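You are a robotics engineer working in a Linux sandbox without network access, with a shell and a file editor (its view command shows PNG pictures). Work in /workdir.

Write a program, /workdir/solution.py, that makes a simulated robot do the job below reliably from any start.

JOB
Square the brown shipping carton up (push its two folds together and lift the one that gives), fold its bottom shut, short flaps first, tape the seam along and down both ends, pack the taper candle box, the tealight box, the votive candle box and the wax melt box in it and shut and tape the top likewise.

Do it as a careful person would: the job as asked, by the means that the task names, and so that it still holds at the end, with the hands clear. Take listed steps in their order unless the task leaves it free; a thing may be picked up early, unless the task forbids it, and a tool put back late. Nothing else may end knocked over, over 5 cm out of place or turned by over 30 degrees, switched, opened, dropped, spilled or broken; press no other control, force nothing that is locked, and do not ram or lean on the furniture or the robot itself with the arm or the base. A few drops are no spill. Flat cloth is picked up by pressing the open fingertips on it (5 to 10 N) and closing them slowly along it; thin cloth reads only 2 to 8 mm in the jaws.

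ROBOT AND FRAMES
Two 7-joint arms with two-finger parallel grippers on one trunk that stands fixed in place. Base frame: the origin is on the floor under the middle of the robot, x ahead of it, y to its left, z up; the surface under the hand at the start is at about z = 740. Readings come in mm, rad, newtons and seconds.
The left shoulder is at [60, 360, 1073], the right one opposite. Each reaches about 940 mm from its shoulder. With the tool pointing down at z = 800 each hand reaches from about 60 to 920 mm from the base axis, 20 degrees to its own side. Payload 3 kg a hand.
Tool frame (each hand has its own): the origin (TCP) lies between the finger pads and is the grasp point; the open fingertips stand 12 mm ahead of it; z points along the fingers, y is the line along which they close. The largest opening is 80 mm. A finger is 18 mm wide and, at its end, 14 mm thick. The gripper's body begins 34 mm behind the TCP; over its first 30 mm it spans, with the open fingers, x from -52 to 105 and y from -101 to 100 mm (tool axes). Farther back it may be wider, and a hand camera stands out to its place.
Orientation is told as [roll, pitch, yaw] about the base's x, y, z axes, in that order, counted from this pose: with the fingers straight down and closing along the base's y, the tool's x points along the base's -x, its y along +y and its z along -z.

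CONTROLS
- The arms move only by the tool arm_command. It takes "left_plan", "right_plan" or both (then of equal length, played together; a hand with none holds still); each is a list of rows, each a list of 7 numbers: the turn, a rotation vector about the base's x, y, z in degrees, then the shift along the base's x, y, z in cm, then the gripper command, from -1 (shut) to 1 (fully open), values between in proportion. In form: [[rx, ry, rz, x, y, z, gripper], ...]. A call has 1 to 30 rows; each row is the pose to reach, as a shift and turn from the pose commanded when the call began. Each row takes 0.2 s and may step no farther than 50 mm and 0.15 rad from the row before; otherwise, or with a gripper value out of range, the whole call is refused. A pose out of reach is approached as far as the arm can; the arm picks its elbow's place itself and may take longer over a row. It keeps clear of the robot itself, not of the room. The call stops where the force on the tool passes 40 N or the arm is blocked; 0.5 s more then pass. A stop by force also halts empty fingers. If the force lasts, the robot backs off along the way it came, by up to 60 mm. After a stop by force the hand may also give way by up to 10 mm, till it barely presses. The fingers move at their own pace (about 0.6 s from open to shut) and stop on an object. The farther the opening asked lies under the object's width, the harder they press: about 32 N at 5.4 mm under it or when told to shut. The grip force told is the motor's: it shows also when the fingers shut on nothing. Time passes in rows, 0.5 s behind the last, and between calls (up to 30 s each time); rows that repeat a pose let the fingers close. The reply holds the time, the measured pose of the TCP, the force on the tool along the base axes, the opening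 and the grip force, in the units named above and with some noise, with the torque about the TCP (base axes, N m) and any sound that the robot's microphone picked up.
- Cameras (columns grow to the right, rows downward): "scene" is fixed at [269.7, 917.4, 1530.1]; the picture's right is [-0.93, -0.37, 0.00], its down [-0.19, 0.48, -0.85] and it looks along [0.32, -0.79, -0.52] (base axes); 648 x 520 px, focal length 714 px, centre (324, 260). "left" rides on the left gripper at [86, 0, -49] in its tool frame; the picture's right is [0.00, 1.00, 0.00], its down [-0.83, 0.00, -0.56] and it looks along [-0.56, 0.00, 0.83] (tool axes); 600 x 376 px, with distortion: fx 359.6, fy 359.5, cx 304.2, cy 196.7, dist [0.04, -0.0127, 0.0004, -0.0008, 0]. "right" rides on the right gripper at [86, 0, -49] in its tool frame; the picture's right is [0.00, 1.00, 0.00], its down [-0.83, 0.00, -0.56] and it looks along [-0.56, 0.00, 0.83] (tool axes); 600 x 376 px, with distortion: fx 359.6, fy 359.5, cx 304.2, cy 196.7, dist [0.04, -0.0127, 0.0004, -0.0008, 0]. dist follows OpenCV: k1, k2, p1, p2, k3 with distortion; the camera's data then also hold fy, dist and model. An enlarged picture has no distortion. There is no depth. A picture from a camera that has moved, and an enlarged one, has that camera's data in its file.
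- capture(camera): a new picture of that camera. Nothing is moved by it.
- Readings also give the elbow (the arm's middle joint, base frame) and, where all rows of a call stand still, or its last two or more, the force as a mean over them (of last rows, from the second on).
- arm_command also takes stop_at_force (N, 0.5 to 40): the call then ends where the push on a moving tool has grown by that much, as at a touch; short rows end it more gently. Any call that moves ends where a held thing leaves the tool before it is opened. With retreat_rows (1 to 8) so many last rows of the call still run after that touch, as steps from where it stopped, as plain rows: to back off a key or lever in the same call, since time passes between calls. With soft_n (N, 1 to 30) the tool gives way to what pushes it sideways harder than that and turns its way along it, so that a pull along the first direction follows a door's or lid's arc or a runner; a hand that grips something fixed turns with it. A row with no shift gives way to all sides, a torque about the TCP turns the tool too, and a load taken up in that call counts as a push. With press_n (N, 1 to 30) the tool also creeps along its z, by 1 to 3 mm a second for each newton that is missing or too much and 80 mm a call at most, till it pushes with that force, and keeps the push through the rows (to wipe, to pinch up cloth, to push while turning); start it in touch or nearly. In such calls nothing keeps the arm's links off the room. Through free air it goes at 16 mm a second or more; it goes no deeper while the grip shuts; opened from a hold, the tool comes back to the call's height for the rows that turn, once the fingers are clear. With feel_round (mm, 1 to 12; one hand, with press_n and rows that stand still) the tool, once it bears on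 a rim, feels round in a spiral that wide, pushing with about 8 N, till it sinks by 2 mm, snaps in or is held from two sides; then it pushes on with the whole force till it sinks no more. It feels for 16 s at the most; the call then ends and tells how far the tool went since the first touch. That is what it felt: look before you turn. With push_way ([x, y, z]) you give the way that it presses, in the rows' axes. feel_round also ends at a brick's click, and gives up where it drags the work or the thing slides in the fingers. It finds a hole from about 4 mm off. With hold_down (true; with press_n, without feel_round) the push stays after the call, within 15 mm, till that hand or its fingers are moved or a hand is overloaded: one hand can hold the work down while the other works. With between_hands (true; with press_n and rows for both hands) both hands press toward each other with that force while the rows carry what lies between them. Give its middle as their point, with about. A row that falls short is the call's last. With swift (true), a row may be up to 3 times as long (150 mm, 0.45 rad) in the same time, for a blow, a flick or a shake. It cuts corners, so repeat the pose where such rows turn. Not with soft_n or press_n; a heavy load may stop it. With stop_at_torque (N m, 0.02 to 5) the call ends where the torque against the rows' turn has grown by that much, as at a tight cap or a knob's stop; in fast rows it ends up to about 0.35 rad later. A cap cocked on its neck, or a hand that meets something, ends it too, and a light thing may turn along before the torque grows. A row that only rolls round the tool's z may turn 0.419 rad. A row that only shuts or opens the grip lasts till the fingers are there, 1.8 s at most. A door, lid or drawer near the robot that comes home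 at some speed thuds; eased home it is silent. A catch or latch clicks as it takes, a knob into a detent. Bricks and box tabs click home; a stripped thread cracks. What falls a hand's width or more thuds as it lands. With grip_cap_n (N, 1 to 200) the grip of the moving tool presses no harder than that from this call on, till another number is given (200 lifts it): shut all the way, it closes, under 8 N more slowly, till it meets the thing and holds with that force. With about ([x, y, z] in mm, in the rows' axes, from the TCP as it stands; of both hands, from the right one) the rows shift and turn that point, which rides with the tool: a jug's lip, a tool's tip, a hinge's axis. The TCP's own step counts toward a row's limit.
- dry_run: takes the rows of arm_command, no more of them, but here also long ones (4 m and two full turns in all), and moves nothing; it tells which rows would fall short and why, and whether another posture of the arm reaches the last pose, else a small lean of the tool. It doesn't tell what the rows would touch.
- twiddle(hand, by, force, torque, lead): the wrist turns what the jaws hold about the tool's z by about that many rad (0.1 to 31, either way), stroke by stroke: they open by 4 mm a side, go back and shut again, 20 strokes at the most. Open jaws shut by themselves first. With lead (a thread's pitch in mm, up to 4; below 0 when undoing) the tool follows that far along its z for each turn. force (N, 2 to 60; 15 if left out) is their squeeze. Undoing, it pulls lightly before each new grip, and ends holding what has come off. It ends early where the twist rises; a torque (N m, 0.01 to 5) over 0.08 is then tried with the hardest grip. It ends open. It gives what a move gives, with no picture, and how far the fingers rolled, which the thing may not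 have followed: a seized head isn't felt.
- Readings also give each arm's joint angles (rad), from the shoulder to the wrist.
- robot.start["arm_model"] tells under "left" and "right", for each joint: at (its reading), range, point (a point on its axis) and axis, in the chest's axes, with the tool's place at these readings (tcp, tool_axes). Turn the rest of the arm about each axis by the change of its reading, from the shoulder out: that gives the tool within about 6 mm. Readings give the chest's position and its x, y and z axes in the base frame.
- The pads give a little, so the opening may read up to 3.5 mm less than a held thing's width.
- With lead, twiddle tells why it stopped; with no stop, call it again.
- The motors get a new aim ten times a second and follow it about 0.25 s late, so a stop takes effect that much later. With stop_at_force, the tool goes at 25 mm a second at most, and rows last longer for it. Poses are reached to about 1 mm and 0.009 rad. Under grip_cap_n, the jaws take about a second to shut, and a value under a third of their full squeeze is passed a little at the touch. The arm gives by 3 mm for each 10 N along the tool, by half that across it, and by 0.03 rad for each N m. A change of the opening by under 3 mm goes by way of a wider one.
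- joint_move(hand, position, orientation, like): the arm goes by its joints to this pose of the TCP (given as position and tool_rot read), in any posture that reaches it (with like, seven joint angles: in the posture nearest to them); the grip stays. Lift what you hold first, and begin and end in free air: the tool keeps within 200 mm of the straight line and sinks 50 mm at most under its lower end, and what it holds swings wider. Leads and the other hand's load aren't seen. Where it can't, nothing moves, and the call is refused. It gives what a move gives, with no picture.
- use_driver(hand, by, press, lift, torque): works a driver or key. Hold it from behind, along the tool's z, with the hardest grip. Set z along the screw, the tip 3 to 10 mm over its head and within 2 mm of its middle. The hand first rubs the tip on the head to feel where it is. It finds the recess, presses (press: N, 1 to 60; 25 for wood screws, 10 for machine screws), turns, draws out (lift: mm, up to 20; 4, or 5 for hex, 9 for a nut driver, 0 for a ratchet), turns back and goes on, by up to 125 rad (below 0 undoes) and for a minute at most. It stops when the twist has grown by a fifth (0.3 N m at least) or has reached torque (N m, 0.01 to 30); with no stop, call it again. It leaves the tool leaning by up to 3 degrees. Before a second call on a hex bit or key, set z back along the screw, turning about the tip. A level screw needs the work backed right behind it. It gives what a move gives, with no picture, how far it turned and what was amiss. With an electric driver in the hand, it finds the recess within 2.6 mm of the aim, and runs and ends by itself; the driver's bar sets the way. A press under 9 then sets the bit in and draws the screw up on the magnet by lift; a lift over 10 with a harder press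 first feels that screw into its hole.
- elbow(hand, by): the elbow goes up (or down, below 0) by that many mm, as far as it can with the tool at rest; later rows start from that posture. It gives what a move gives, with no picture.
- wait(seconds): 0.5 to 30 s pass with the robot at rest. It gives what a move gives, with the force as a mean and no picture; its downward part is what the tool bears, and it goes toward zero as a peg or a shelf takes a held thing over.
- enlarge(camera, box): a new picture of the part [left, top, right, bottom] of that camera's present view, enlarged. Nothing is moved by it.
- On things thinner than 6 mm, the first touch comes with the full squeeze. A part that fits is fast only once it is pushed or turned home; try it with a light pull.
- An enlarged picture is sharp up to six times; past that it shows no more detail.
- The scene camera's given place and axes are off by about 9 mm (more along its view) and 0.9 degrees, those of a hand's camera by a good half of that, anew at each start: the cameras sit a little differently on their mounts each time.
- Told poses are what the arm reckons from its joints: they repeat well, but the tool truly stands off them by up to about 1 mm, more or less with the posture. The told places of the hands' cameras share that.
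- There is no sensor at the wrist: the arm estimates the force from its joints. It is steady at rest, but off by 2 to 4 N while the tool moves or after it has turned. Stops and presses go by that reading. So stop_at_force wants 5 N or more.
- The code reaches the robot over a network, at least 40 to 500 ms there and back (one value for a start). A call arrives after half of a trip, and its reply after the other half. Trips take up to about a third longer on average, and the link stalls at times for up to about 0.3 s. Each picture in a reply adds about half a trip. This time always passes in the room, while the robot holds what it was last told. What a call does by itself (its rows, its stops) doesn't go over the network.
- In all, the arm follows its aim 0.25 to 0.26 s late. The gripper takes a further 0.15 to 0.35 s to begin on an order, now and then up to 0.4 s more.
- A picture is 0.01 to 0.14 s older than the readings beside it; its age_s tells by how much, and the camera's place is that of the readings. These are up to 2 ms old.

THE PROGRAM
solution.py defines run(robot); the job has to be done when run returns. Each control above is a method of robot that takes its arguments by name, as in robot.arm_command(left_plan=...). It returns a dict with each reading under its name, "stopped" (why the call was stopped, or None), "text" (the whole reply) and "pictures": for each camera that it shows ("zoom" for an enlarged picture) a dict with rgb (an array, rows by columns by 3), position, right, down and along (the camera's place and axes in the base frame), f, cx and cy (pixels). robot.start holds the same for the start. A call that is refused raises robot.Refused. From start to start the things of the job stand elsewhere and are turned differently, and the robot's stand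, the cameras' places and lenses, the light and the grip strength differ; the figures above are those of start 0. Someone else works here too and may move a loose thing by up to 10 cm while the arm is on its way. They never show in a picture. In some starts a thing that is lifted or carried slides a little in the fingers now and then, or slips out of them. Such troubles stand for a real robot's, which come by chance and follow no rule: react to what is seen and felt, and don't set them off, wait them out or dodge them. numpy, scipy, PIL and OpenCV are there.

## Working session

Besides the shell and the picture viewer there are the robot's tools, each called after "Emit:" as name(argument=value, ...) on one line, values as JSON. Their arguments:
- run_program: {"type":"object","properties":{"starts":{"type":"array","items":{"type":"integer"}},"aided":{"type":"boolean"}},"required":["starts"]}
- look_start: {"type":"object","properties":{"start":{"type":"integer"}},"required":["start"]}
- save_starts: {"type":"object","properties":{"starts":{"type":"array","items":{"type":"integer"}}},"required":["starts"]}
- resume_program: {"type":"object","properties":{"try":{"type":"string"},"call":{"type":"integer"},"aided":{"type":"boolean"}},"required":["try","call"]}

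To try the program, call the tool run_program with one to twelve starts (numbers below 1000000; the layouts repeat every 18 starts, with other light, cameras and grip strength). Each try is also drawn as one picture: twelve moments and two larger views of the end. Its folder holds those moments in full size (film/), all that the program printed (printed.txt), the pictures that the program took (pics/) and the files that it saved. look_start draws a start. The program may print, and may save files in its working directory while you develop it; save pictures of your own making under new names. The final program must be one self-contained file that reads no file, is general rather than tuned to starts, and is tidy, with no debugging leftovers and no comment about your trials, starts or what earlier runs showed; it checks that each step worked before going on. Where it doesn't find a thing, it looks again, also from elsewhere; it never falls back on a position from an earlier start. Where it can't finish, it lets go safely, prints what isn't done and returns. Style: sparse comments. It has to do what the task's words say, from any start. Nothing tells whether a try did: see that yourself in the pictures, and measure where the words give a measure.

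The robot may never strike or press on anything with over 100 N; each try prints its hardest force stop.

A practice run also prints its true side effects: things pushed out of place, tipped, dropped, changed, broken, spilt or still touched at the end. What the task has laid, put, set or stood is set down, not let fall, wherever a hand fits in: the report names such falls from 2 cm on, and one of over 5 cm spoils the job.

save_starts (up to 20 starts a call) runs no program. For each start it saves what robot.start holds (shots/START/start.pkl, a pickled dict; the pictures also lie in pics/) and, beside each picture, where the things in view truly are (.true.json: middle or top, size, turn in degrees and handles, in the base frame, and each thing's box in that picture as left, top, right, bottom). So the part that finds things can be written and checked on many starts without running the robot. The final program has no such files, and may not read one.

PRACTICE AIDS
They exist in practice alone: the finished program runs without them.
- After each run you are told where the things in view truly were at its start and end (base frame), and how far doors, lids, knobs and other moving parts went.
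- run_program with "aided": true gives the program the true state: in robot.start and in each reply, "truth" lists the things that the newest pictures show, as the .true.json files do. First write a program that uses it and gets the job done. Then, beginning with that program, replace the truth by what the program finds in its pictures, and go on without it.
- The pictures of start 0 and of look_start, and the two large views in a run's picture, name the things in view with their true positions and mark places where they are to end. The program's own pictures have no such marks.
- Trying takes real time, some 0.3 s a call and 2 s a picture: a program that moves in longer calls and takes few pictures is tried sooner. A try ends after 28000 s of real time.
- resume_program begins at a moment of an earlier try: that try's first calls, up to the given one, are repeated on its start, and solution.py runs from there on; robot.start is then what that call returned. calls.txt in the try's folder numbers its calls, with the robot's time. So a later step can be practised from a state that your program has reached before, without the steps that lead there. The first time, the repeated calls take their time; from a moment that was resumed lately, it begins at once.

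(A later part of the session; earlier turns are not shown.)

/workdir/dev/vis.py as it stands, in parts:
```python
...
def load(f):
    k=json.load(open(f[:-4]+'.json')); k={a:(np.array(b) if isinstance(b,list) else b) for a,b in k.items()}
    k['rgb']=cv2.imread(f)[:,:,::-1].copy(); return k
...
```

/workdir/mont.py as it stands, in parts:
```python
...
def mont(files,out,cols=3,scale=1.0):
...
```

Emit:
run_program(starts=[193,194,195,196,197,199])

```text
start 193: the program ran to its end; ended at 1161 s after 610 calls; force stops 0; side effects: none; picture: runs/082_start193/film.png
truly, at the start (base frame, mm): brown shipping carton middle [630.0, 55.0, 742.0], turned -90.0 degrees; taper candle box middle [682.0, -387.0, 753.0], turned -109.0 degrees; brown shipping carton inside top [585.0, 55.0, 828.0], turned -90.0 degrees; tealight box middle [867.0, -99.0, 757.0], turned 54.0 degrees; votive candle box middle [907.0, -242.0, 761.0], turned 7.0 degrees; wax melt box middle [516.0, -333.0, 754.0], turned 159.0 degrees; brown shipping carton left bottom flap middle [540.0, 90.0, 749.0], turned to 0.0 degrees (shut 90.0, open 0.0); brown shipping carton left wall middle [630.0, 90.0, 749.0], turned to 2.0 degrees (shut 90.0, open 0.0); brown shipping carton front bottom flap middle [536.0, 55.0, 742.0], turned to 0.0 degrees (shut 90.0, open 0.0); brown shipping carton left top flap middle [720.0, 90.0, 749.0], turned to 0.0 degrees (shut 90.0, open 0.0); brown shipping carton right wall middle [630.0, -150.0, 745.0], turned to 2.0 degrees (shut 90.0, open 0.0); brown shipping carton front top flap middle [724.0, 55.0, 742.0], turned to 0.0 degrees (shut 90.0, open 0.0); brown shipping carton back wall middle [630.0, -115.0, 752.0], turned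 to 178.0 degrees (shut 90.0, open 0.0); brown shipping carton right top flap middle [720.0, -150.0, 745.0], turned to -0.0 degrees (shut 90.0, open 0.0); brown shipping carton back bottom flap middle [536.0, -115.0, 752.0], turned to 0.0 degrees (shut 90.0, open 0.0); brown shipping carton back top flap middle [724.0, -115.0, 752.0], turned to 0.0 degrees (shut 90.0, open 0.0)
truly, at the end (base frame, mm): brown shipping carton middle [501.0, 144.0, 792.0], turned 21.0 degrees; brown shipping carton back top flap middle [550.0, 23.0, 843.0], turned to 90.3 degrees (shut 90.0, open 0.0); brown shipping carton back wall middle [566.0, -17.0, 792.0], turned to 90.8 degrees (shut 90.0, open 0.0); brown shipping carton front top flap middle [517.0, 104.0, 843.0], turned to 90.2 degrees (shut 90.0, open 0.0)
truly, parts that move: brown shipping carton left bottom flap turns from 90 (shut) to 0 (open) degrees: 0 at the start, 0 to 121.2 on the way, 89.7 at the end; brown shipping carton left wall turns from 90 (shut) to 0 (open) degrees: 2 at the start, 2 to 132.1 on the way, 89.2 at the end; brown shipping carton front bottom flap turns from 90 (shut) to 0 (open) degrees: 0 at the start, -1.5 to 90.3 on the way, 90 at the end; brown shipping carton left top flap turns from 90 (shut) to 0 (open) degrees: 0 at the start, 0 to 102.8 on the way, 90 at the end; brown shipping carton right wall turns from 90 (shut) to 0 (open) degrees: 2 at the start, 2 to 89.9 on the way, 89.2 at the end; brown shipping carton front top flap turns from 90 (shut) to 0 (open) degrees: 0 at the start, -0.6 to 90.3 on the way, 90.2 at the end; brown shipping carton back wall turns from 90 (shut) to 0 (open) degrees: 178 at the start, 47.9 to 178 on the way, 90.8 at the end; brown shipping carton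 right top flap turns from 90 (shut) to 0 (open) degrees: -0 at the start, -0 to 110.1 on the way, 90 at the end

start 194: the program ran to its end; ended at 1414 s after 601 calls; force stops 0; side effects: none; picture: runs/082_start194/film.png
truly, at the start (base frame, mm): brown shipping carton middle [592.0, 82.0, 742.0], turned -82.0 degrees; taper candle box middle [506.0, -334.0, 753.0], turned -123.0 degrees; brown shipping carton inside top [548.0, 76.0, 828.0], turned -82.0 degrees; tealight box middle [885.0, -47.0, 757.0], turned -78.0 degrees; votive candle box middle [652.0, -313.0, 761.0], turned 19.0 degrees; wax melt box middle [739.0, -420.0, 754.0], turned -95.0 degrees; brown shipping carton left bottom flap middle [498.0, 104.0, 749.0], turned to 0.0 degrees (shut 90.0, open 0.0); brown shipping carton left wall middle [587.0, 116.0, 749.0], turned to 2.0 degrees (shut 90.0, open 0.0); brown shipping carton right bottom flap middle [530.0, -134.0, 745.0], turned to -0.0 degrees (shut 90.0, open 0.0); brown shipping carton front bottom flap middle [499.0, 69.0, 742.0], turned to 0.0 degrees (shut 90.0, open 0.0); brown shipping carton back bottom flap middle [522.0, -99.0, 752.0], turned to 0.0 degrees (shut 90.0, open 0.0); brown shipping carton left top flap middle [676.0, 128.0, 749.0], turned to 0.0 degrees (shut 90.0, open 0.0); brown shipping carton back wall middle [615.0, -87.0, 752.0], turned to 178.0 degrees (shut 90.0, open 0.0); brown shipping carton front top flap middle [685.0, 94.0, 742.0], turned to 0.0 degrees (shut 90.0, open 0.0); brown shipping carton back top flap middle [708.0, -74.0, 752.0], turned to 0.0 degrees (shut 90.0, open 0.0); red tape gun middle [841.0, 295.0, 769.0], turned -72.0 degrees
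truly, at the end (base frame, mm): brown shipping carton middle [463.0, 109.0, 792.0], turned 20.0 degrees; brown shipping carton back top flap middle [510.0, -13.0, 843.0], turned to 90.3 degrees (shut 90.0, open 0.0); brown shipping carton back wall middle [525.0, -53.0, 792.0], turned to 90.8 degrees (shut 90.0, open 0.0); brown shipping carton left top flap middle [420.0, 1.0, 839.0], turned to 90.0 degrees (shut 90.0, open 0.0); brown shipping carton right top flap middle [568.0, 55.0, 839.0], turned to 90.0 degrees (shut 90.0, open 0.0); brown shipping carton left wall middle [380.0, -14.0, 792.0], turned to 89.2 degrees (shut 90.0, open 0.0); brown shipping carton front top flap middle [478.0, 69.0, 843.0], turned to 90.2 degrees (shut 90.0, open 0.0)
truly, parts that move: brown shipping carton left bottom flap turns from 90 (shut) to 0 (open) degrees: 0 at the start, 0 to 119.9 on the way, 89.7 at the end; brown shipping carton left wall turns from 90 (shut) to 0 (open) degrees: 2 at the start, 2 to 132.7 on the way, 89.2 at the end; brown shipping carton right bottom flap turns from 90 (shut) to 0 (open) degrees: -0 at the start, -0 to 120.6 on the way, 89.7 at the end; brown shipping carton front bottom flap turns from 90 (shut) to 0 (open) degrees: 0 at the start, -1.5 to 90.3 on the way, 90 at the end; brown shipping carton back bottom flap turns from 90 (shut) to 0 (open) degrees: 0 at the start, -3 to 90.3 on the way, 90 at the end; brown shipping carton left top flap turns from 90 (shut) to 0 (open) degrees: 0 at the start, 0 to 103.8 on the way, 90 at the end; brown shipping carton back wall turns from 90 (shut) to 0 (open) degrees: 178 at the start, 47.3 to 178 on the way, 90.8 at the end; brown shipping carton front top flap turns from 90 (shut) to 0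 (open) degrees: 0 at the start, -0.5 to 90.3 on the way, 90.2 at the end

start 195: the program ran to its end; ended at 1132 s after 568 calls; force stops 0; side effects: none; picture: runs/082_start195/film.png
truly, at the start (base frame, mm): brown shipping carton middle [519.0, 181.0, 742.0], turned -92.0 degrees; taper candle box middle [547.0, -219.0, 753.0], turned 85.0 degrees; brown shipping carton inside top [474.0, 183.0, 829.0], turned -92.0 degrees; tealight box middle [726.0, -78.0, 757.0], turned -58.0 degrees; votive candle box middle [752.0, -270.0, 761.0], turned 164.0 degrees; wax melt box middle [757.0, -395.0, 754.0], turned 167.0 degrees; brown shipping carton left wall middle [520.0, 216.0, 749.0], turned to 2.0 degrees (shut 90.0, open 0.0); brown shipping carton left top flap middle [610.0, 213.0, 749.0], turned to 0.0 degrees (shut 90.0, open 0.0); brown shipping carton left bottom flap middle [430.0, 220.0, 749.0], turned to 0.0 degrees (shut 90.0, open 0.0); brown shipping carton front top flap middle [612.0, 177.0, 742.0], turned to -0.0 degrees (shut 90.0, open 0.0); brown shipping carton front bottom flap middle [425.0, 185.0, 742.0], turned to -0.0 degrees (shut 90.0, open 0.0); brown shipping carton right top flap middle [601.0, -27.0, 745.0], turned to -0.0 degrees (shut 90.0, open 0.0); red tape gun middle [725.0, 325.0, 769.0], turned -75.0 degrees; brown shipping carton right wall middle [511.0, -24.0, 745.0], turned to 2.0 degrees (shut 90.0, open 0.0); brown shipping carton back top flap middle [606.0, 8.0, 752.0], turned to 0.0 degrees (shut 90.0, open 0.0); brown shipping carton back wall middle [512.0, 11.0, 752.0], turned to 178.0 degrees (shut 90.0, open 0.0)
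truly, at the end (base frame, mm): brown shipping carton middle [475.0, 119.0, 792.0], turned 21.0 degrees; brown shipping carton back top flap middle [523.0, -2.0, 843.0], turned to 90.3 degrees (shut 90.0, open 0.0); brown shipping carton back wall middle [538.0, -43.0, 792.0], turned to 90.8 degrees (shut 90.0, open 0.0); brown shipping carton left top flap middle [433.0, 11.0, 839.0], turned to 90.0 degrees (shut 90.0, open 0.0); red tape gun middle [712.0, 327.0, 769.0], turned -71.0 degrees; brown shipping carton right top flap middle [580.0, 66.0, 839.0], turned to 90.0 degrees (shut 90.0, open 0.0)
truly, parts that move: brown shipping carton left wall turns from 90 (shut) to 0 (open) degrees: 2 at the start, 2 to 135 on the way, 89.2 at the end; brown shipping carton left top flap turns from 90 (shut) to 0 (open) degrees: 0 at the start, 0 to 103.8 on the way, 90 at the end; brown shipping carton left bottom flap turns from 90 (shut) to 0 (open) degrees: 0 at the start, 0 to 120.7 on the way, 89.7 at the end; brown shipping carton front top flap turns from 90 (shut) to 0 (open) degrees: -0 at the start, -0.5 to 90.3 on the way, 90.2 at the end; brown shipping carton front bottom flap turns from 90 (shut) to 0 (open) degrees: -0 at the start, -1.5 to 90.3 on the way, 90 at the end; brown shipping carton right top flap turns from 90 (shut) to 0 (open) degrees: -0 at the start, -0 to 110.1 on the way, 90 at the end; brown shipping carton right wall turns from 90 (shut) to 0 (open) degrees: 2 at the start, 2 to 89.9 on the way, 89.2 at the end; brown shipping carton back top flap turns from 90 (shut) to 0 (open) degrees: 0 at the start, -2.4 to 90.3 on the way, 90.3 at the end

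start 196: the program ran to its end; ended at 1134 s after 599 calls; force stops 0; side effects: none; picture: runs/082_start196/film.png
truly, at the start (base frame, mm): brown shipping carton middle [597.0, 77.0, 742.0], turned -95.0 degrees; taper candle box middle [578.0, -400.0, 753.0], turned -30.0 degrees; brown shipping carton inside top [553.0, 81.0, 829.0], turned -95.0 degrees; tealight box middle [852.0, 4.0, 757.0], turned 147.0 degrees; votive candle box middle [852.0, -287.0, 761.0], turned 111.0 degrees; wax melt box middle [784.0, -430.0, 754.0], turned -23.0 degrees; brown shipping carton left bottom flap middle [510.0, 119.0, 749.0], turned to 0.0 degrees (shut 90.0, open 0.0); brown shipping carton left wall middle [600.0, 112.0, 749.0], turned to 2.0 degrees (shut 90.0, open 0.0); brown shipping carton front bottom flap middle [503.0, 85.0, 742.0], turned to -0.0 degrees (shut 90.0, open 0.0); brown shipping carton left top flap middle [689.0, 105.0, 749.0], turned to 0.0 degrees (shut 90.0, open 0.0); brown shipping carton right wall middle [580.0, -128.0, 745.0], turned to 2.0 degrees (shut 90.0, open 0.0); brown shipping carton front top flap middle [691.0, 69.0, 742.0], turned to -0.0 degrees (shut 90.0, open 0.0); brown shipping carton right top flap middle [670.0, -135.0, 745.0], turned to -0.0 degrees (shut 90.0, open 0.0); brown shipping carton back wall middle [583.0, -92.0, 752.0], turned to 178.0 degrees (shut 90.0, open 0.0); brown shipping carton back top flap middle [677.0, -100.0, 752.0], turned to 0.0 degrees (shut 90.0, open 0.0); red tape gun middle [804.0, 271.0, 769.0], turned -80.0 degrees
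truly, at the end (base frame, mm): brown shipping carton middle [469.0, 116.0, 792.0], turned 20.0 degrees; brown shipping carton back top flap middle [516.0, -6.0, 843.0], turned to 90.3 degrees (shut 90.0, open 0.0); brown shipping carton back wall middle [531.0, -47.0, 792.0], turned to 90.7 degrees (shut 90.0, open 0.0); brown shipping carton left top flap middle [426.0, 8.0, 839.0], turned to 90.0 degrees (shut 90.0, open 0.0); brown shipping carton right top flap middle [574.0, 61.0, 839.0], turned to 90.0 degrees (shut 90.0, open 0.0); brown shipping carton left wall middle [386.0, -8.0, 792.0], turned to 89.3 degrees (shut 90.0, open 0.0); brown shipping carton front top flap middle [484.0, 75.0, 843.0], turned to 90.2 degrees (shut 90.0, open 0.0)
truly, parts that move: brown shipping carton left bottom flap turns from 90 (shut) to 0 (open) degrees: 0 at the start, 0 to 120.7 on the way, 89.7 at the end; brown shipping carton left wall turns from 90 (shut) to 0 (open) degrees: 2 at the start, 2 to 132.5 on the way, 89.3 at the end; brown shipping carton front bottom flap turns from 90 (shut) to 0 (open) degrees: -0 at the start, -1.5 to 90.3 on the way, 90 at the end; brown shipping carton left top flap turns from 90 (shut) to 0 (open) degrees: 0 at the start, 0 to 103.8 on the way, 90 at the end; brown shipping carton right wall turns from 90 (shut) to 0 (open) degrees: 2 at the start, 2 to 89.9 on the way, 89.3 at the end; brown shipping carton front top flap turns from 90 (shut) to 0 (open) degrees: -0 at the start, -0.5 to 90.3 on the way, 90.2 at the end; brown shipping carton right top flap turns from 90 (shut) to 0 (open) degrees: -0 at the start, -0 to 110 on the way, 90 at the end; brown shipping carton back wall turns from 90 (shut) to 0 (open) degrees: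 178 at the start, 47.5 to 178 on the way, 90.7 at the end

start 197: the program ran to its end; ended at 1125 s after 585 calls; force stops 0; side effects: none; picture: runs/082_start197/film.png
truly, at the start (base frame, mm): brown shipping carton middle [519.0, 71.0, 742.0], turned -92.0 degrees; taper candle box middle [559.0, -371.0, 753.0], turned -138.0 degrees; brown shipping carton inside top [475.0, 72.0, 828.0], turned -92.0 degrees; tealight box middle [749.0, -267.0, 757.0], turned -42.0 degrees; votive candle box middle [710.0, -456.0, 761.0], turned -174.0 degrees; wax melt box middle [428.0, -285.0, 754.0], turned -92.0 degrees; brown shipping carton left wall middle [520.0, 106.0, 749.0], turned to 2.0 degrees (shut 90.0, open 0.0); brown shipping carton left bottom flap middle [430.0, 109.0, 749.0], turned to 0.0 degrees (shut 90.0, open 0.0); brown shipping carton front bottom flap middle [425.0, 74.0, 742.0], turned to 0.0 degrees (shut 90.0, open 0.0); brown shipping carton left top flap middle [610.0, 103.0, 749.0], turned to 0.0 degrees (shut 90.0, open 0.0); brown shipping carton front top flap middle [613.0, 68.0, 742.0], turned to 0.0 degrees (shut 90.0, open 0.0); brown shipping carton back wall middle [514.0, -99.0, 752.0], turned to 178.0 degrees (shut 90.0, open 0.0); brown shipping carton back bottom flap middle [420.0, -96.0, 752.0], turned to 0.0 degrees (shut 90.0, open 0.0); brown shipping carton back top flap middle [608.0, -102.0, 752.0], turned to 0.0 degrees (shut 90.0, open 0.0); brown shipping carton right wall middle [513.0, -134.0, 745.0], turned to 2.0 degrees (shut 90.0, open 0.0); brown shipping carton right bottom flap middle [423.0, -131.0, 745.0], turned to -0.0 degrees (shut 90.0, open 0.0)
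truly, at the end (base frame, mm): brown shipping carton middle [464.0, 113.0, 792.0], turned 21.0 degrees; brown shipping carton back top flap middle [511.0, -8.0, 843.0], turned to 90.3 degrees (shut 90.0, open 0.0); brown shipping carton back wall middle [526.0, -49.0, 792.0], turned to 90.7 degrees (shut 90.0, open 0.0); brown shipping carton left top flap middle [421.0, 5.0, 839.0], turned to 90.0 degrees (shut 90.0, open 0.0); brown shipping carton right top flap middle [569.0, 59.0, 839.0], turned to 90.0 degrees (shut 90.0, open 0.0); brown shipping carton front top flap middle [479.0, 73.0, 843.0], turned to 90.2 degrees (shut 90.0, open 0.0)
truly, parts that move: brown shipping carton left wall turns from 90 (shut) to 0 (open) degrees: 2 at the start, 2 to 132.9 on the way, 89.3 at the end; brown shipping carton left bottom flap turns from 90 (shut) to 0 (open) degrees: 0 at the start, 0 to 121.3 on the way, 89.7 at the end; brown shipping carton front bottom flap turns from 90 (shut) to 0 (open) degrees: 0 at the start, -1.5 to 90.3 on the way, 90 at the end; brown shipping carton left top flap turns from 90 (shut) to 0 (open) degrees: 0 at the start, 0 to 103.6 on the way, 90 at the end; brown shipping carton front top flap turns from 90 (shut) to 0 (open) degrees: 0 at the start, -0.4 to 90.3 on the way, 90.2 at the end; brown shipping carton back wall turns from 90 (shut) to 0 (open) degrees: 178 at the start, 47.1 to 178 on the way, 90.7 at the end; brown shipping carton back bottom flap turns from 90 (shut) to 0 (open) degrees: 0 at the start, -2.9 to 90.3 on the way, 90 at the end; brown shipping carton back top flap turns from 90 (shut) to 0 (open) degrees: 0 at the start, -1.7 to 90.3 on the way, 90.3 at the end

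start 199: the program ran to its end; ended at 1194 s after 625 calls; force stops 0; side effects: none; picture: runs/082_start199/film.png
truly, at the start (base frame, mm): taper candle box middle [392.0, -411.0, 753.0], turned -147.0 degrees; brown shipping carton inside top [352.0, 12.0, 828.0], turned -81.0 degrees; tealight box middle [688.0, -181.0, 757.0], turned -116.0 degrees; votive candle box middle [737.0, -352.0, 761.0], turned 109.0 degrees; wax melt box middle [526.0, -518.0, 754.0], turned 88.0 degrees; brown shipping carton front top flap middle [489.0, 33.0, 742.0], turned to 0.0 degrees (shut 90.0, open 0.0); brown shipping carton left top flap middle [480.0, 67.0, 749.0], turned to 0.0 degrees (shut 90.0, open 0.0); brown shipping carton back top flap middle [515.0, -135.0, 752.0], turned to 0.0 degrees (shut 90.0, open 0.0); brown shipping carton left wall middle [391.0, 54.0, 749.0], turned to 2.0 degrees (shut 90.0, open 0.0); brown shipping carton right top flap middle [516.0, -170.0, 745.0], turned to -0.0 degrees (shut 90.0, open 0.0); red tape gun middle [684.0, 223.0, 769.0], turned -84.0 degrees; brown shipping carton back wall middle [422.0, -149.0, 752.0], turned to 178.0 degrees (shut 90.0, open 0.0); brown shipping carton right wall middle [427.0, -184.0, 745.0], turned to 2.0 degrees (shut 90.0, open 0.0); brown shipping carton left bottom flap middle [302.0, 40.0, 749.0], turned to 0.0 degrees (shut 90.0, open 0.0); brown shipping carton front bottom flap middle [304.0, 5.0, 742.0], turned to 0.0 degrees (shut 90.0, open 0.0); brown shipping carton back bottom flap middle [329.0, -163.0, 752.0], turned to 0.0 degrees (shut 90.0, open 0.0)
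truly, at the end (base frame, mm): brown shipping carton middle [437.0, 78.0, 792.0], turned 15.0 degrees; brown shipping carton back top flap middle [473.0, -48.0, 843.0], turned to 90.3 degrees (shut 90.0, open 0.0); brown shipping carton back wall middle [484.0, -89.0, 792.0], turned to 90.7 degrees (shut 90.0, open 0.0); brown shipping carton left top flap middle [384.0, -26.0, 839.0], turned to 90.0 degrees (shut 90.0, open 0.0); brown shipping carton right top flap middle [536.0, 14.0, 839.0], turned to 90.0 degrees (shut 90.0, open 0.0); brown shipping carton front top flap middle [448.0, 36.0, 843.0], turned to 90.2 degrees (shut 90.0, open 0.0); brown shipping carton left wall middle [343.0, -38.0, 792.0], turned to 89.3 degrees (shut 90.0, open 0.0); brown shipping carton right wall middle [578.0, 26.0, 792.0], turned to 89.3 degrees (shut 90.0, open 0.0)
truly, parts that move: brown shipping carton front top flap turns from 90 (shut) to 0 (open) degrees: 0 at the start, 0 to 90.3 on the way, 90.2 at the end; brown shipping carton left top flap turns from 90 (shut) to 0 (open) degrees: 0 at the start, 0 to 103.8 on the way, 90 at the end; brown shipping carton back top flap turns from 90 (shut) to 0 (open) degrees: 0 at the start, -2 to 90.3 on the way, 90.3 at the end; brown shipping carton left wall turns from 90 (shut) to 0 (open) degrees: 2 at the start, 2 to 132.5 on the way, 89.3 at the end; brown shipping carton right top flap turns from 90 (shut) to 0 (open) degrees: -0 at the start, -0 to 110 on the way, 90 at the end; brown shipping carton back wall turns from 90 (shut) to 0 (open) degrees: 178 at the start, 47.5 to 178 on the way, 90.7 at the end; brown shipping carton right wall turns from 90 (shut) to 0 (open) degrees: 2 at the start, 2 to 89.9 on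 the way, 89.3 at the end; brown shipping carton left bottom flap turns from 90 (shut) to 0 (open) degrees: 0 at the start, 0 to 121 on the way, 89.7 at the end
```

```bash
cd /workdir; cat dev/check.py; python3 dev/check.py '082_start*'; for d in runs/082_start*; do echo "== $d"; cat $d/printed.txt | head -20; done; cmp solution.py runs/078_start170/solution.py && echo SAME
```

```text
import glob,json,sys,numpy as np
sys.path.insert(0,'/workdir'); from mont import mont
def pics(d): return [(f[:-5]+'.png',json.load(open(f))) for f in sorted(glob.glob(d+'/pics/*.json')) if 'true' not in f and 'scene' not in f]
ref=[j for f,j in pics('/workdir/runs/076_start164') if 'left' in f][-2]
rows=[]
for d in sorted(glob.glob('/workdir/runs/'+sys.argv[1])):
    P=pics(d); left=[(f,j) for f,j in P if 'left' in f]
    at=lambda up:[i for i,(f,j) in enumerate(left) if np.linalg.norm(np.array(j['position'])-ref['position']-[0,0,up])<120 and np.dot(j['along'],ref['along'])>0.9 and abs(j['position'][2]-ref['position'][2]-up)<15]
    b,t=at(84),at(0)
    if not b or not t: print('NO TAPE PICTURES',d,b,t); continue
    inside=[f for f,j in P if 'right' in f and j['along'][2]<-0.98 and j['position'][1]>-120]
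    rows.append([left[b[-1]][0],left[b[-1]+1][0],inside[-2],inside[-1],left[t[-1]][0],left[t[-1]+1][0]]); print(d[-12:],len(inside),[f.split('/')[-1][:3] for f in rows[-1]])
mont(sum(rows[:6],[]),'/workdir/v/m.png',6,0.5)
if rows[6:]: mont(sum(rows[6:],[]),'/workdir/v/m2.png',6,0.5)
082_start193 4 ['306', '310', '461', '509', '654', '657']
082_start194 5 ['317', '320', '464', '496', '647', '650']
082_start195 4 ['288', '291', '430', '462', '611', '614']
082_start196 5 ['315', '318', '461', '494', '644', '647']
082_start197 4 ['293', '297', '440', '476', '629', '632']
082_start199 4 ['312', '316', '469', '515', '671', '674']
(1800, 1128)
== runs/082_start193
== runs/082_start194
== runs/082_start195
== runs/082_start196
== runs/082_start197
== runs/082_start199
SAME
```

View /workdir/v/m.png

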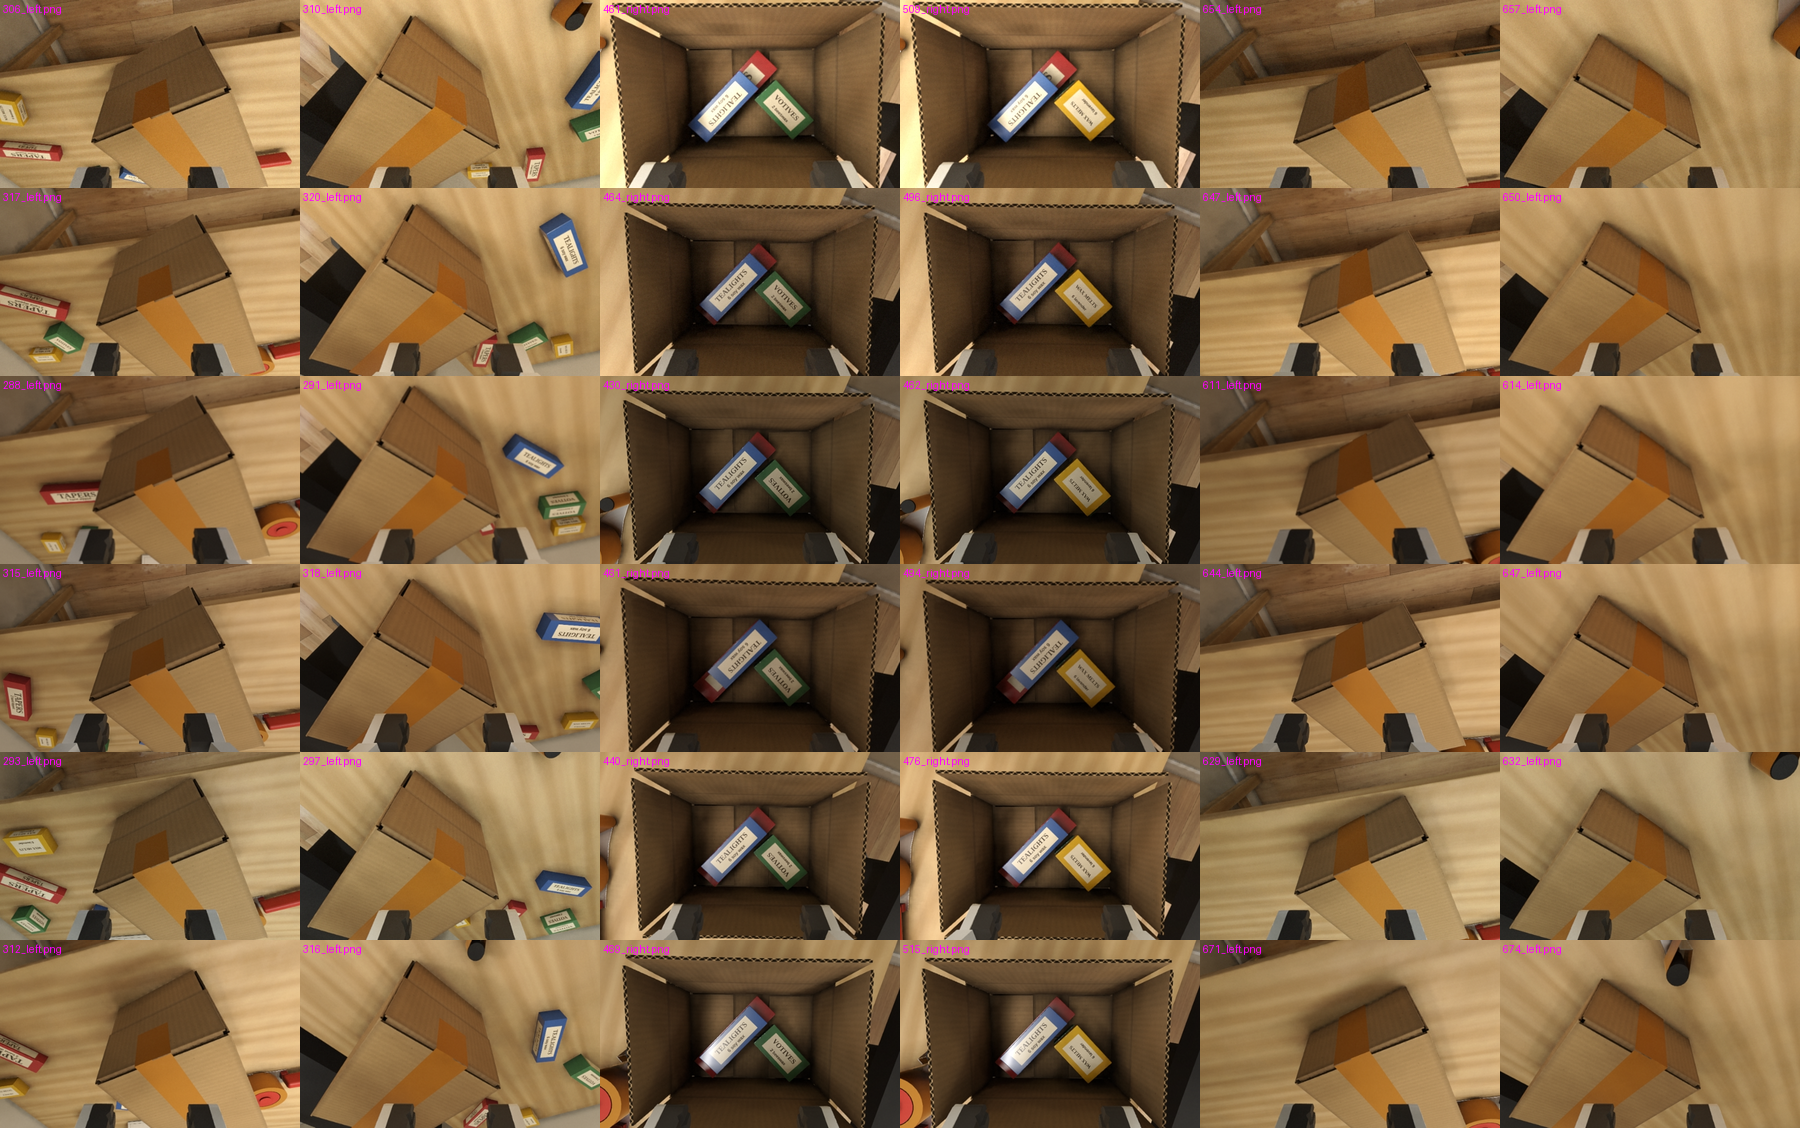

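```bash
cd /workdir; for d in runs/082_start*; do echo "== $d"; ls $d | tr '\n' ' '; echo; grep -i -n "left the\|leaves\|slip\|thud\|stopped\|blocked" $d/calls.txt | cut -c1-220 | head; done; echo; head -3 runs/082_start193/calls.txt | cut -c1-300; echo ref; grep -i -n "left the\|leaves\|slip\|thud\|stopped\|blocked" runs/07[89]_start{175,179,187,188}/calls.txt 2>/dev/null| cut -c1-240 | head -12
```

```text
== runs/082_start193
calls.txt film film.png pics printed.txt solution.py 
== runs/082_start194
calls.txt film film.png pics printed.txt solution.py 
== runs/082_start195
calls.txt film film.png pics printed.txt solution.py 
== runs/082_start196
calls.txt film film.png pics printed.txt solution.py 
== runs/082_start197
calls.txt film film.png pics printed.txt solution.py 
== runs/082_start199
calls.txt film film.png pics printed.txt solution.py 

1 0.8 s arm_command
2 3.3 s arm_command
3 4.4 s wait
ref
```

```bash
cd /workdir; ls -t dev | head -12; cat > dev/last.py <<'E'
import glob,json,sys,numpy as np
sys.path.insert(0,'/workdir'); from mont import mont
out=[]
for s,a,b in((193,461,509),(199,469,515),(197,440,476)):
    F=[f for f in sorted(glob.glob(f'/workdir/runs/082_start{s}/pics/*.png')) if a<int(f.split('/')[-1][:3])<b]
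    print(s,[f.split('/')[-1] for f in F]); out+=F
mont(out,'/workdir/v/m3.png',5,0.55)
for d in sorted(glob.glob('/workdir/runs/082_start*'))+glob.glob('/workdir/runs/07*_start175')+glob.glob('/workdir/runs/07*_start187'):
    F=sorted(glob.glob(d+'/pics/*.png'))
    print(d[-12:],len(open(d+'/calls.txt').readlines()),len(F),' '.join(f.split('/')[-1][:5].replace('_','') for f in F))
E
python3 dev/last.py
```

```text
x_sq.py
x_arc.py
check.py
src078
x_search.py
colour_test.py
cast.pkl
cast.py
src075
map.py
drop.py
hg.py
193 ['465_left.png', '466_right.png', '472_right.png', '483_right.png', '487_right.png', '500_left.png']
199 ['474_left.png', '475_right.png', '488_right.png', '491_right.png', '507_left.png']
197 ['445_left.png', '446_right.png', '453_right.png', '458_right.png', '468_left.png']
(1650, 824)
082_start193 610 112 000l 000r 000s 004l 005r 009l 010r 014l 015r 019l 020r 027r 032r 052r 057l 058r 062l 063r 106l 107r 112l 113r 134l 135r 145l 162l 163r 168l 169r 178l 179r 184l 185r 199l 200r 205l 206r 214l 215r 223l 226l 231l 234l 239l 249r 255l 260l 270l 285l 297l 298r 306l 310l 318l 319r 323l 324r 357l 358r 362r 366r 373l 381r 387l 388r 393r 397r 412r 415r 422l 431r 436l 437r 441r 444r 453l 461r 465l 466r 472r 483r 487r 500l 509r 513l 514r 519l 520r 527l 528r 534l 535r 547l 548r 551l 552r 560l 561r 570l 574l 578l 581l 586l 596r 601l 606l 616l 631l 644l 645r 654l 657l
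082_start194 601 109 000l 000r 000s 007l 008r 012l 013r 017l 018r 022l 023r 030r 035r 054r 059l 060r 064l 065r 111l 112r 117l 118r 138l 139r 150l 168l 169r 175l 176r 186l 187r 192l 193r 207l 208r 211l 212r 220l 221r 231l 235l 239l 242l 247l 257r 263l 269l 279l 294l 306l 307r 317l 320l 331l 332r 336l 337r 372l 373r 381r 385r 395l 403r 408l 409r 415r 418r 425l 434r 439l 440r 445r 448r 455l 464r 469l 470r 476r 480r 488l 496r 501l 503r 509l 510r 520l 521r 525l 526r 539l 540r 544l 545r 553l 554r 563l 567l 571l 574l 579l 589r 594l 599l 609l 624l 637l 638r 647l 650l
082_start195 568 106 000l 000r 000s 003l 004r 008l 009r 013l 014r 018l 019r 023l 024r 029l 030r 079l 080r 085l 086r 108l 109r 119l 138l 139r 145l 146r 156l 157r 162l 163r 177l 178r 181l 182r 190l 191r 201l 205l 209l 212l 217l 228r 233l 239l 249l 264l 277l 278r 288l 291l 300l 301r 305l 306r 341l 342r 349r 352r 359l 368r 373l 374r 379r 382r 390l 398r 403l 404r 410r 413r 421l 430r 435l 436r 442r 445r 454l 462r 467l 468r 474l 475r 485l 486r 490l 491r 505l 506r 510l 511r 519l 520r 529l 532l 536l 539l 544l 554r 559l 564l 574l 588l 601l 602r 611l 614l
082_start196 599 109 000l 000r 000s 004l 005r 009l 010r 014l 015r 019l 020r 027r 032r 053r 058l 059r 064l 065r 109l 110r 115l 116r 136l 137r 147l 165l 166r 172l 173r 183l 184r 189l 190r 204l 205r 208l 209r 218l 219r 229l 233l 237l 240l 245l 255r 261l 267l 277l 292l 305l 306r 315l 318l 329l 330r 334l 335r 369l 370r 378r 383r 391l 399r 405l 406r 411r 414r 421l 430r 435l 436r 441r 444r 453l 461r 466l 467r 474r 477r 485l 494r 499l 500r 506l 507r 518l 519r 523l 524r 538l 539r 542l 543r 550l 551r 560l 564l 569l 572l 576l 586r 591l 597l 606l 622l 634l 635r 644l 647l
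082_start197 585 106 000l 000r 000s 007l 008r 012l 013r 017l 018r 022l 023r 027l 028r 038l 039r 087l 088r 092l 093r 113l 114r 124l 143l 144r 150l 151r 161l 162r 167l 168r 182l 183r 186l 187r 195l 196r 206l 210l 214l 217l 223l 234r 239l 245l 255l 270l 283l 284r 293l 297l 306l 307r 311l 312r 346l 347r 356r 359r 368l 377r 382l 383r 388r 392r 399l 407r 413l 414r 420r 423r 431l 440r 445l 446r 453r 458r 468l 476r 481l 482r 490l 491r 501l 502r 506l 507r 521l 522r 528l 529r 536l 537r 546l 550l 554l 558l 562l 572r 577l 583l 592l 607l 619l 620r 629l 632l
082_start199 625 106 000l 000r 000s 007l 008r 012l 013r 017l 018r 022l 023r 027l 028r 037l 038r 091l 092r 096l 097r 121l 122r 133l 157l 158r 165l 166r 176l 177r 182l 183r 203l 204r 207l 208r 216l 217r 227l 231l 236l 239l 244l 254r 260l 265l 275l 289l 302l 303r 312l 316l 325l 326r 331l 332r 374l 375r 382r 389r 398l 407r 412l 413r 419r 423r 430l 438r 444l 445r 450r 453r 460l 469r 474l 475r 488r 491r 507l 515r 521l 522r 528l 529r 538l 539r 545l 546r 566l 567r 571l 572r 579l 580r 589l 593l 597l 600l 605l 615r 620l 625l 635l 648l 661l 662r 671l 674l
078_start175 676 122 000l 000r 000s 007l 008r 012l 013r 017l 018r 022l 023r 030r 035r 057r 062l 063r 067l 068r 116l 117r 122l 123r 145l 146r 156l 173l 174r 179l 180r 189l 190r 194l 195r 209l 210r 213l 214r 223l 224r 233l 237l 241l 245l 261l 262r 270l 274l 283l 284r 294l 297l 301l 304l 309l 319r 325l 330l 340l 355l 367l 368r 376l 379l 387l 388r 393l 394r 426l 427r 432r 435r 442l 450r 456l 457r 462r 466r 484r 487r 494l 502r 507l 508r 512r 515r 523l 532r 536l 537r 543r 553r 557r 571l 579r 583l 584r 589l 590r 598l 599r 604l 605r 618l 619r 622l 623r 630l 631r 640l 645l 649l 652l 656l 666r 671l 677l 686l 702l 714l 715r 724l 727l
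079_start187 717 126 000l 000r 000s 004l 006r 010l 011r 015l 016r 020l 021r 028r 033r 053r 058l 059r 063l 064r 111l 112r 116l 117r 137l 138r 148l 166l 167r 173l 174r 185l 186r 192l 193r 207l 208r 211l 212r 220l 221r 231l 235l 239l 242l 247l 257r 263l 268l 278l 294l 306l 307r 317l 320l 330l 331r 336l 337r 372l 373r 379r 389r 400l 408r 413l 414r 421r 424r 431l 440r 445l 446r 451r 454r 463l 471r 476l 477r 484r 487r 507l 508r 512r 516r 519r 522r 542l 543r 548r 551r 554r 561r 568r 575r 582r 597r 600r 607l 615r 621l 622r 628l 629r 639l 640r 644l 645r 659l 660r 664l 665r 672l 673r 683l 687l 691l 694l 698l 708r 714l 719l 728l 743l 755l 756r 765l 768l
```

View /workdir/v/m3.png

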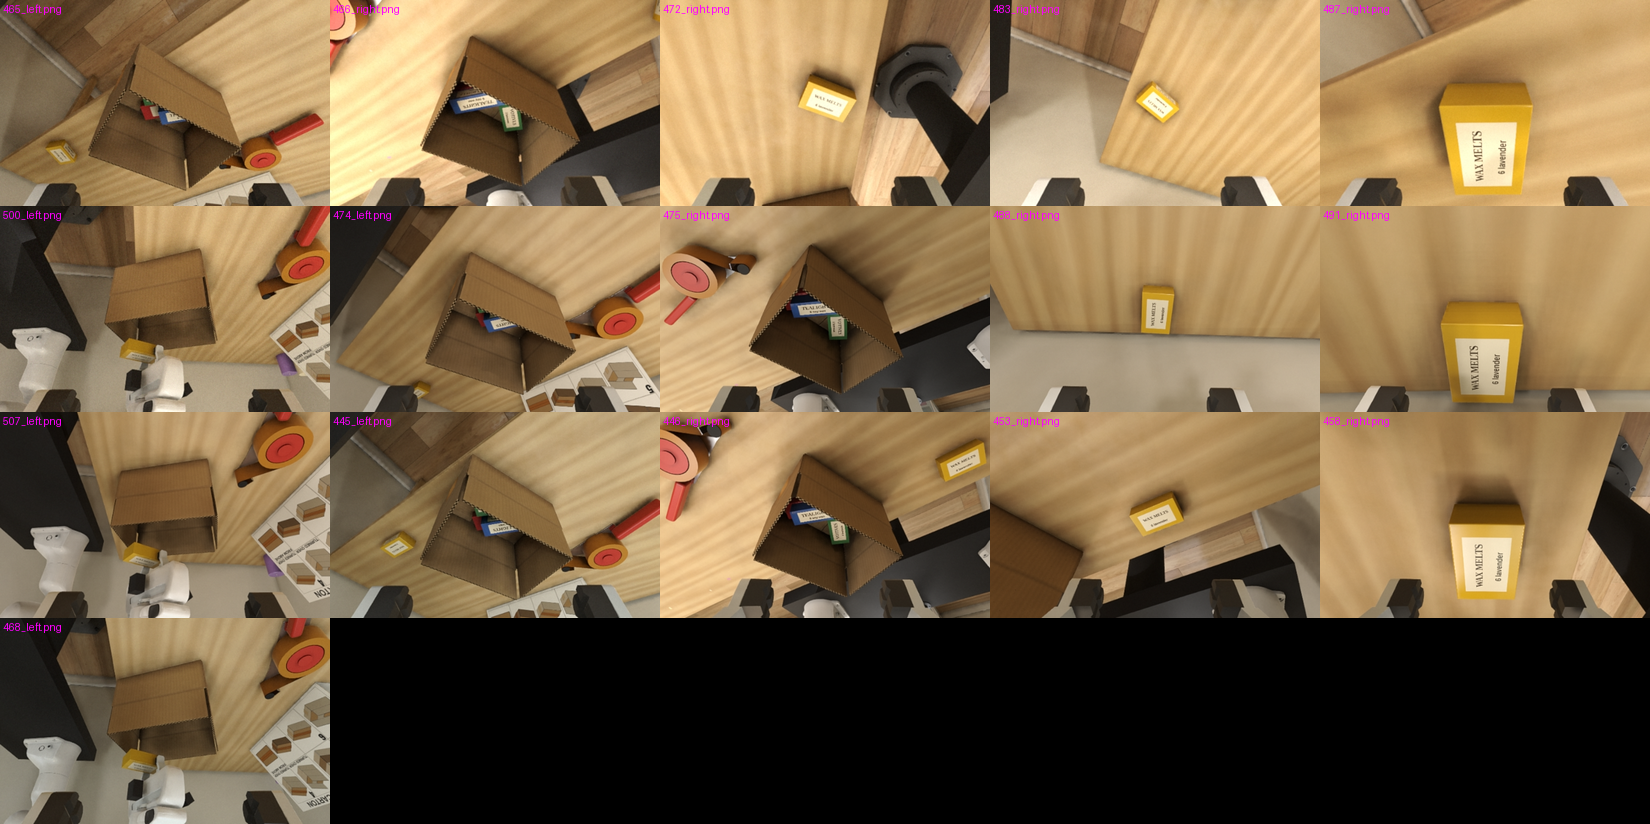

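```bash
cd /workdir; python3 - <<'E'
import sys; sys.path.insert(0,'/workdir'); from mont import mont
a='/workdir/runs/082_start193/pics/'; b='/workdir/runs/078_start175/pics/'
mont([a+x+'.png' for x in('393_right','397_right','412_right','415_right','422_left')]+[b+x+'.png' for x in('462_right','466_right','484_right','487_right','494_left')],'/workdir/v/m4.png',5,0.55)
import json
for p,xs in((a,('393_right','397_right','412_right','415_right')),(b,('462_right','466_right','484_right','487_right'))):
    for x in xs: print(x,json.load(open(p+x+'.json'))['position'])
E
sed -n 1545,1680p solution.py; grep -n capture runs/082_start193/calls.txt | sed -n 62,70p
```

```text
(1650, 412)
393_right [738.5, -239.6, 1051.6]
397_right [931.1, -76.6, 914.1]
412_right [696.8, -258.0, 1051.9]
415_right [762.0, -203.7, 875.1]
462_right [740.3, -240.5, 1050.5]
466_right [933.0, -78.0, 914.1]
484_right [699.8, -259.0, 1051.9]
487_right [764.8, -206.1, 874.9]
    # Packing

    def box_grip(self, name, place, flip, offset):
        lie = place[2] + flip
        return (at_height(place, TABLE + self.eyes.sizes[name][2] - 9) - heading(lie) * offset,
                rot(Z, lie) @ self.packing_tilt(name))

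    def packed_top(self, name):
        under = self.PACKING[name][3]
        return (self.packed_top(under) if under else 2 * BOARD) + self.eyes.sizes[name][2]

    def packing_tilt(self, name):
        """For a low box the hand leans a little, or its wrist would meet a flap."""
        return rot(Y, 7 if self.packed_top(name) < 40 else 0) @ DOWN

    def blocks(self, but, ahead=False):
        """What is in the way of a hand now, or will be once the carton stands."""
        eyes = self.eyes
        blocks = [(place, place[2], eyes.sizes[name]) for name, place in eyes.places.items() if name != but]
        if eyes.rim:
            up, inward, _ = FLAP / 3 * heading(np.abs(eyes.carton[4:]).min())
            return blocks + [(eyes.carton, eyes.carton[2], (255, 185 - 2 * inward * i, eyes.rim + 4 + up * (i + 1))) for i in (2, 1, 0)]
        if ahead:
            return blocks + [(*self.working_spot(), (275, 215, 196))]
        return blocks + [(eyes.carton[:3] + heading(eyes.carton[2]) * 85, eyes.carton[2], (415, 275, 14))]

    def hand_fits(self, h, pose, opening, blocks, beyond=6, wrist_room=15):
        """Whether a hand is in reach and clear of the table, the wall and the blocks."""
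        if stretch(h, pose) > beyond or self.arms.wrist_room(h, pose) < wrist_room:
            return False
        fingers = [(x, opening / 2 + y, z) for x in (-9, 9) for y, z in ((0, 12), (14, 12), (21, -8), (27, -28))]
        body = [(x, y, z) for x in (-24, 24) for y in (60, 104) for z in (-30, -95)]
        rest = [(-56, 20, -41), (109, 20, -35), (-60, 30, -200), (60, 30, -200), (0, 65, -200)]
        half = np.array(fingers + body + rest)
        points, arm = pose[0] + np.r_[half, half * (1, -1, 1)] @ pose[1].T, forearm(h, pose)
        return 3 <= min(points[:, 2].min() - TABLE + 2, points[:, 1].min() - self.arms.wall,
                        *[min(clearance(points, *b).min(), clearance(arm, *b).min() - 55) for b in blocks])

    def stands_tall(self, name):
        return self.eyes.sizes[name][0] != BOXES[name][0]

    def packing_grips(self, name, place, blocks):
        """The grips that fit, the best first."""
        grips = [grip for offset in self.PACKING[name][2]
                 for grip in sorted((self.box_grip(name, place, flip, offset) for flip in (0, 180)),
                                    key=lambda grip: -self.arms.wrist_room(R, grip))]
        return [grip for grip in grips if not self.stands_tall(name) and self.hand_fits(R, grip, self.eyes.sizes[name][1] + 18, blocks)]

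    @staticmethod
    def touches(h, point):
        """Poses with the fingertips on a point, leaning more and more for reach, then aside, off the carton or the wall."""
        back = unit(at_height(SHOULDER[h] - point, 0))
        left = np.cross(back, Z)
        return [tip_at(point, frame(-Z, left)),
                *[tip_at(point, leaning(back, tilt, -back), x=-9 * bool(tilt)) for tilt in (0, 20, 30, 40)],
                *[tip_at(point, leaning(side, 24, side), x=9) for side in (left * SIDE[h], unit(left * SIDE[h] - back), Y)]]

    def bounds(self, name):
        """The outlines that a thing has to keep out of: other things, the carton, the wall and the table's edge."""
        centre, yaw, size = self.blocks(name)[-1]
        return self.outlines(name) + [footprint(at_height(centre, yaw), size), rectangle(Y * self.arms.wall, 0, (0, 2000), (-999, 0)),
                                      rectangle(X * self.eyes.edge, 0, (-999, -8), (-999, 999))]

    def slide_room(self, h, name, touch, opening=10):
        """A test of whether a thing and the fingertips on it have room after a shift."""
        blocks, others = self.blocks(name), self.bounds(name)

        def room(by):
            return min(least_gap(shape, others) for shape in self.outline(name, by))

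        least = min(8, room(0) - 2)
        return lambda by: room(by) > least and self.hand_fits(h, shifted(touch, by), opening, blocks)

    def slide_way(self, name, touch, opening=10):
        """Shifts by which a hand in that pose can take a box to a place that it can be packed from."""
        eyes = self.eyes
        place, size, later = eyes.places[name], eyes.sizes[name], self.blocks(name, ahead=True)
        things, free = self.outlines(name), self.slide_room(R, name, touch, opening)
        needed = [] if eyes.rim else [rectangle(eyes.carton, eyes.carton[2], (-240, 360), (-45, 45)),
                                      rectangle(vec(eyes.edge, 110), 0, (-99, 320), (-230, 230))]

        def good(by):
            shape = footprint(place + by, size)
            return (least_gap(shape, things) > 20 and least_gap(shape, needed) > 0
                    and all(self.packing_grips(name, place + by + 6 * heading(a), later) for a in range(0, 360, 90)))

        return shortest_way(free, (lambda by: self.laying_plan(name, by, 25)) if self.stands_tall(name) else good)

    def laying_plan(self, name, by=0, margin=5):
        """Drawn outward by an edge of its top, a box that stands on a narrow side lies down."""
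        place, (thick, wide, high) = self.eyes.places[name] + by, self.eyes.sizes[name]
        blocks, top = self.blocks(name), at_height(place, TABLE + high)
        for touch, yaw in itertools.product(self.touches(R, top), place[2] + vec(0, 180)):
            out, bed = heading(yaw), rectangle(place, yaw, (thick / 2, thick / 2 + high), (-wide / 2, wide / 2))
            tips = touch[0] - top + np.array(list(itertools.product((-9, 9), (-19, 19), [12]))) @ touch[1].T
            touch = shifted(touch, out * (thick / 2 - 9 - (tips[tips[:, 2] < 1] @ out).min()))
            lever = Z * high - out * 9
            way = [rot(np.cross(Z, out), a) @ lever - lever for a in np.linspace(0, 15 + azimuth((high, thick)), 12)]
            way.append(way[-1] + out * high / 2)
            if least_gap(bed, self.bounds(name)) > margin and all(self.hand_fits(R, shifted(touch, way[i]), 10, blocks) for i in (0, -1)):
                return functools.partial(self.draw, R, name, touch, way)
        return None

    def moving_plan(self, name):
        """A way to carry a box or, failing that, to draw it to where it can be packed from; None if there is none."""
        place, size = self.eyes.places[name], self.eyes.sizes[name]
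        for grip in self.packing_grips(name, place, self.blocks(name)):
            way = self.slide_way(name, grip, size[1] + 18)
            if way:
                return functools.partial(self.carry, name, grip, way)
        for touch, off in itertools.product(self.touches(R, at_height(place, TABLE + size[2])), (0, -0.2, 0.2, -0.33, 0.33)):
            touch = shifted(touch, heading(place[2]) * off * size[0])
            way = self.slide_way(name, touch)
            if way:
                return functools.partial(self.draw, R, name, touch, way)
        return None

    def carry(self, name, grip, way):
        self.pick_up(name, grip)
        self.arms.go({R: [shifted(grip, by + Z * 15) for by in way]}, 15)
        self.set_down(shifted(grip, way[-1]), np.inf)
        self.eyes.places[name] = self.eyes.places[name] + way[-1]
        self.arms.shift({R: Z * 60})

    def draw(self, h, name, touch, way):
        """Presses the fingertips on a thing and draws it over the table."""
        arms = self.arms
        arms.opening[h] = 10
        arms.travel({h: shifted(touch, Z * 50)}, TABLE + (self.eyes.rim or UPRIGHT) + 127)
        if name in BOXES:
            self.eyes.confirm(h, name=name)
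        arms.go({h: shifted(touch, Z * 3)}, 8)
        sunk = arms.press({h: -Z}, 11, 18, f'the {name}') - 3
        arms.go({h: [shifted(touch, by - Z * sunk) for by in way]}, 8)
        self.eyes.places[name] = self.eyes.places[name] + way[-1]
        arms.shift({h: Z * 50}, 15)
345:345 668.3 s capture
350:350 679.2 s capture
354:354 687.1 s capture
368:368 706.8 s capture
371:371 710.5 s capture
378:378 722.1 s capture
386:386 740.2 s capture
391:391 746.8 s capture
392:392 746.9 s capture
```

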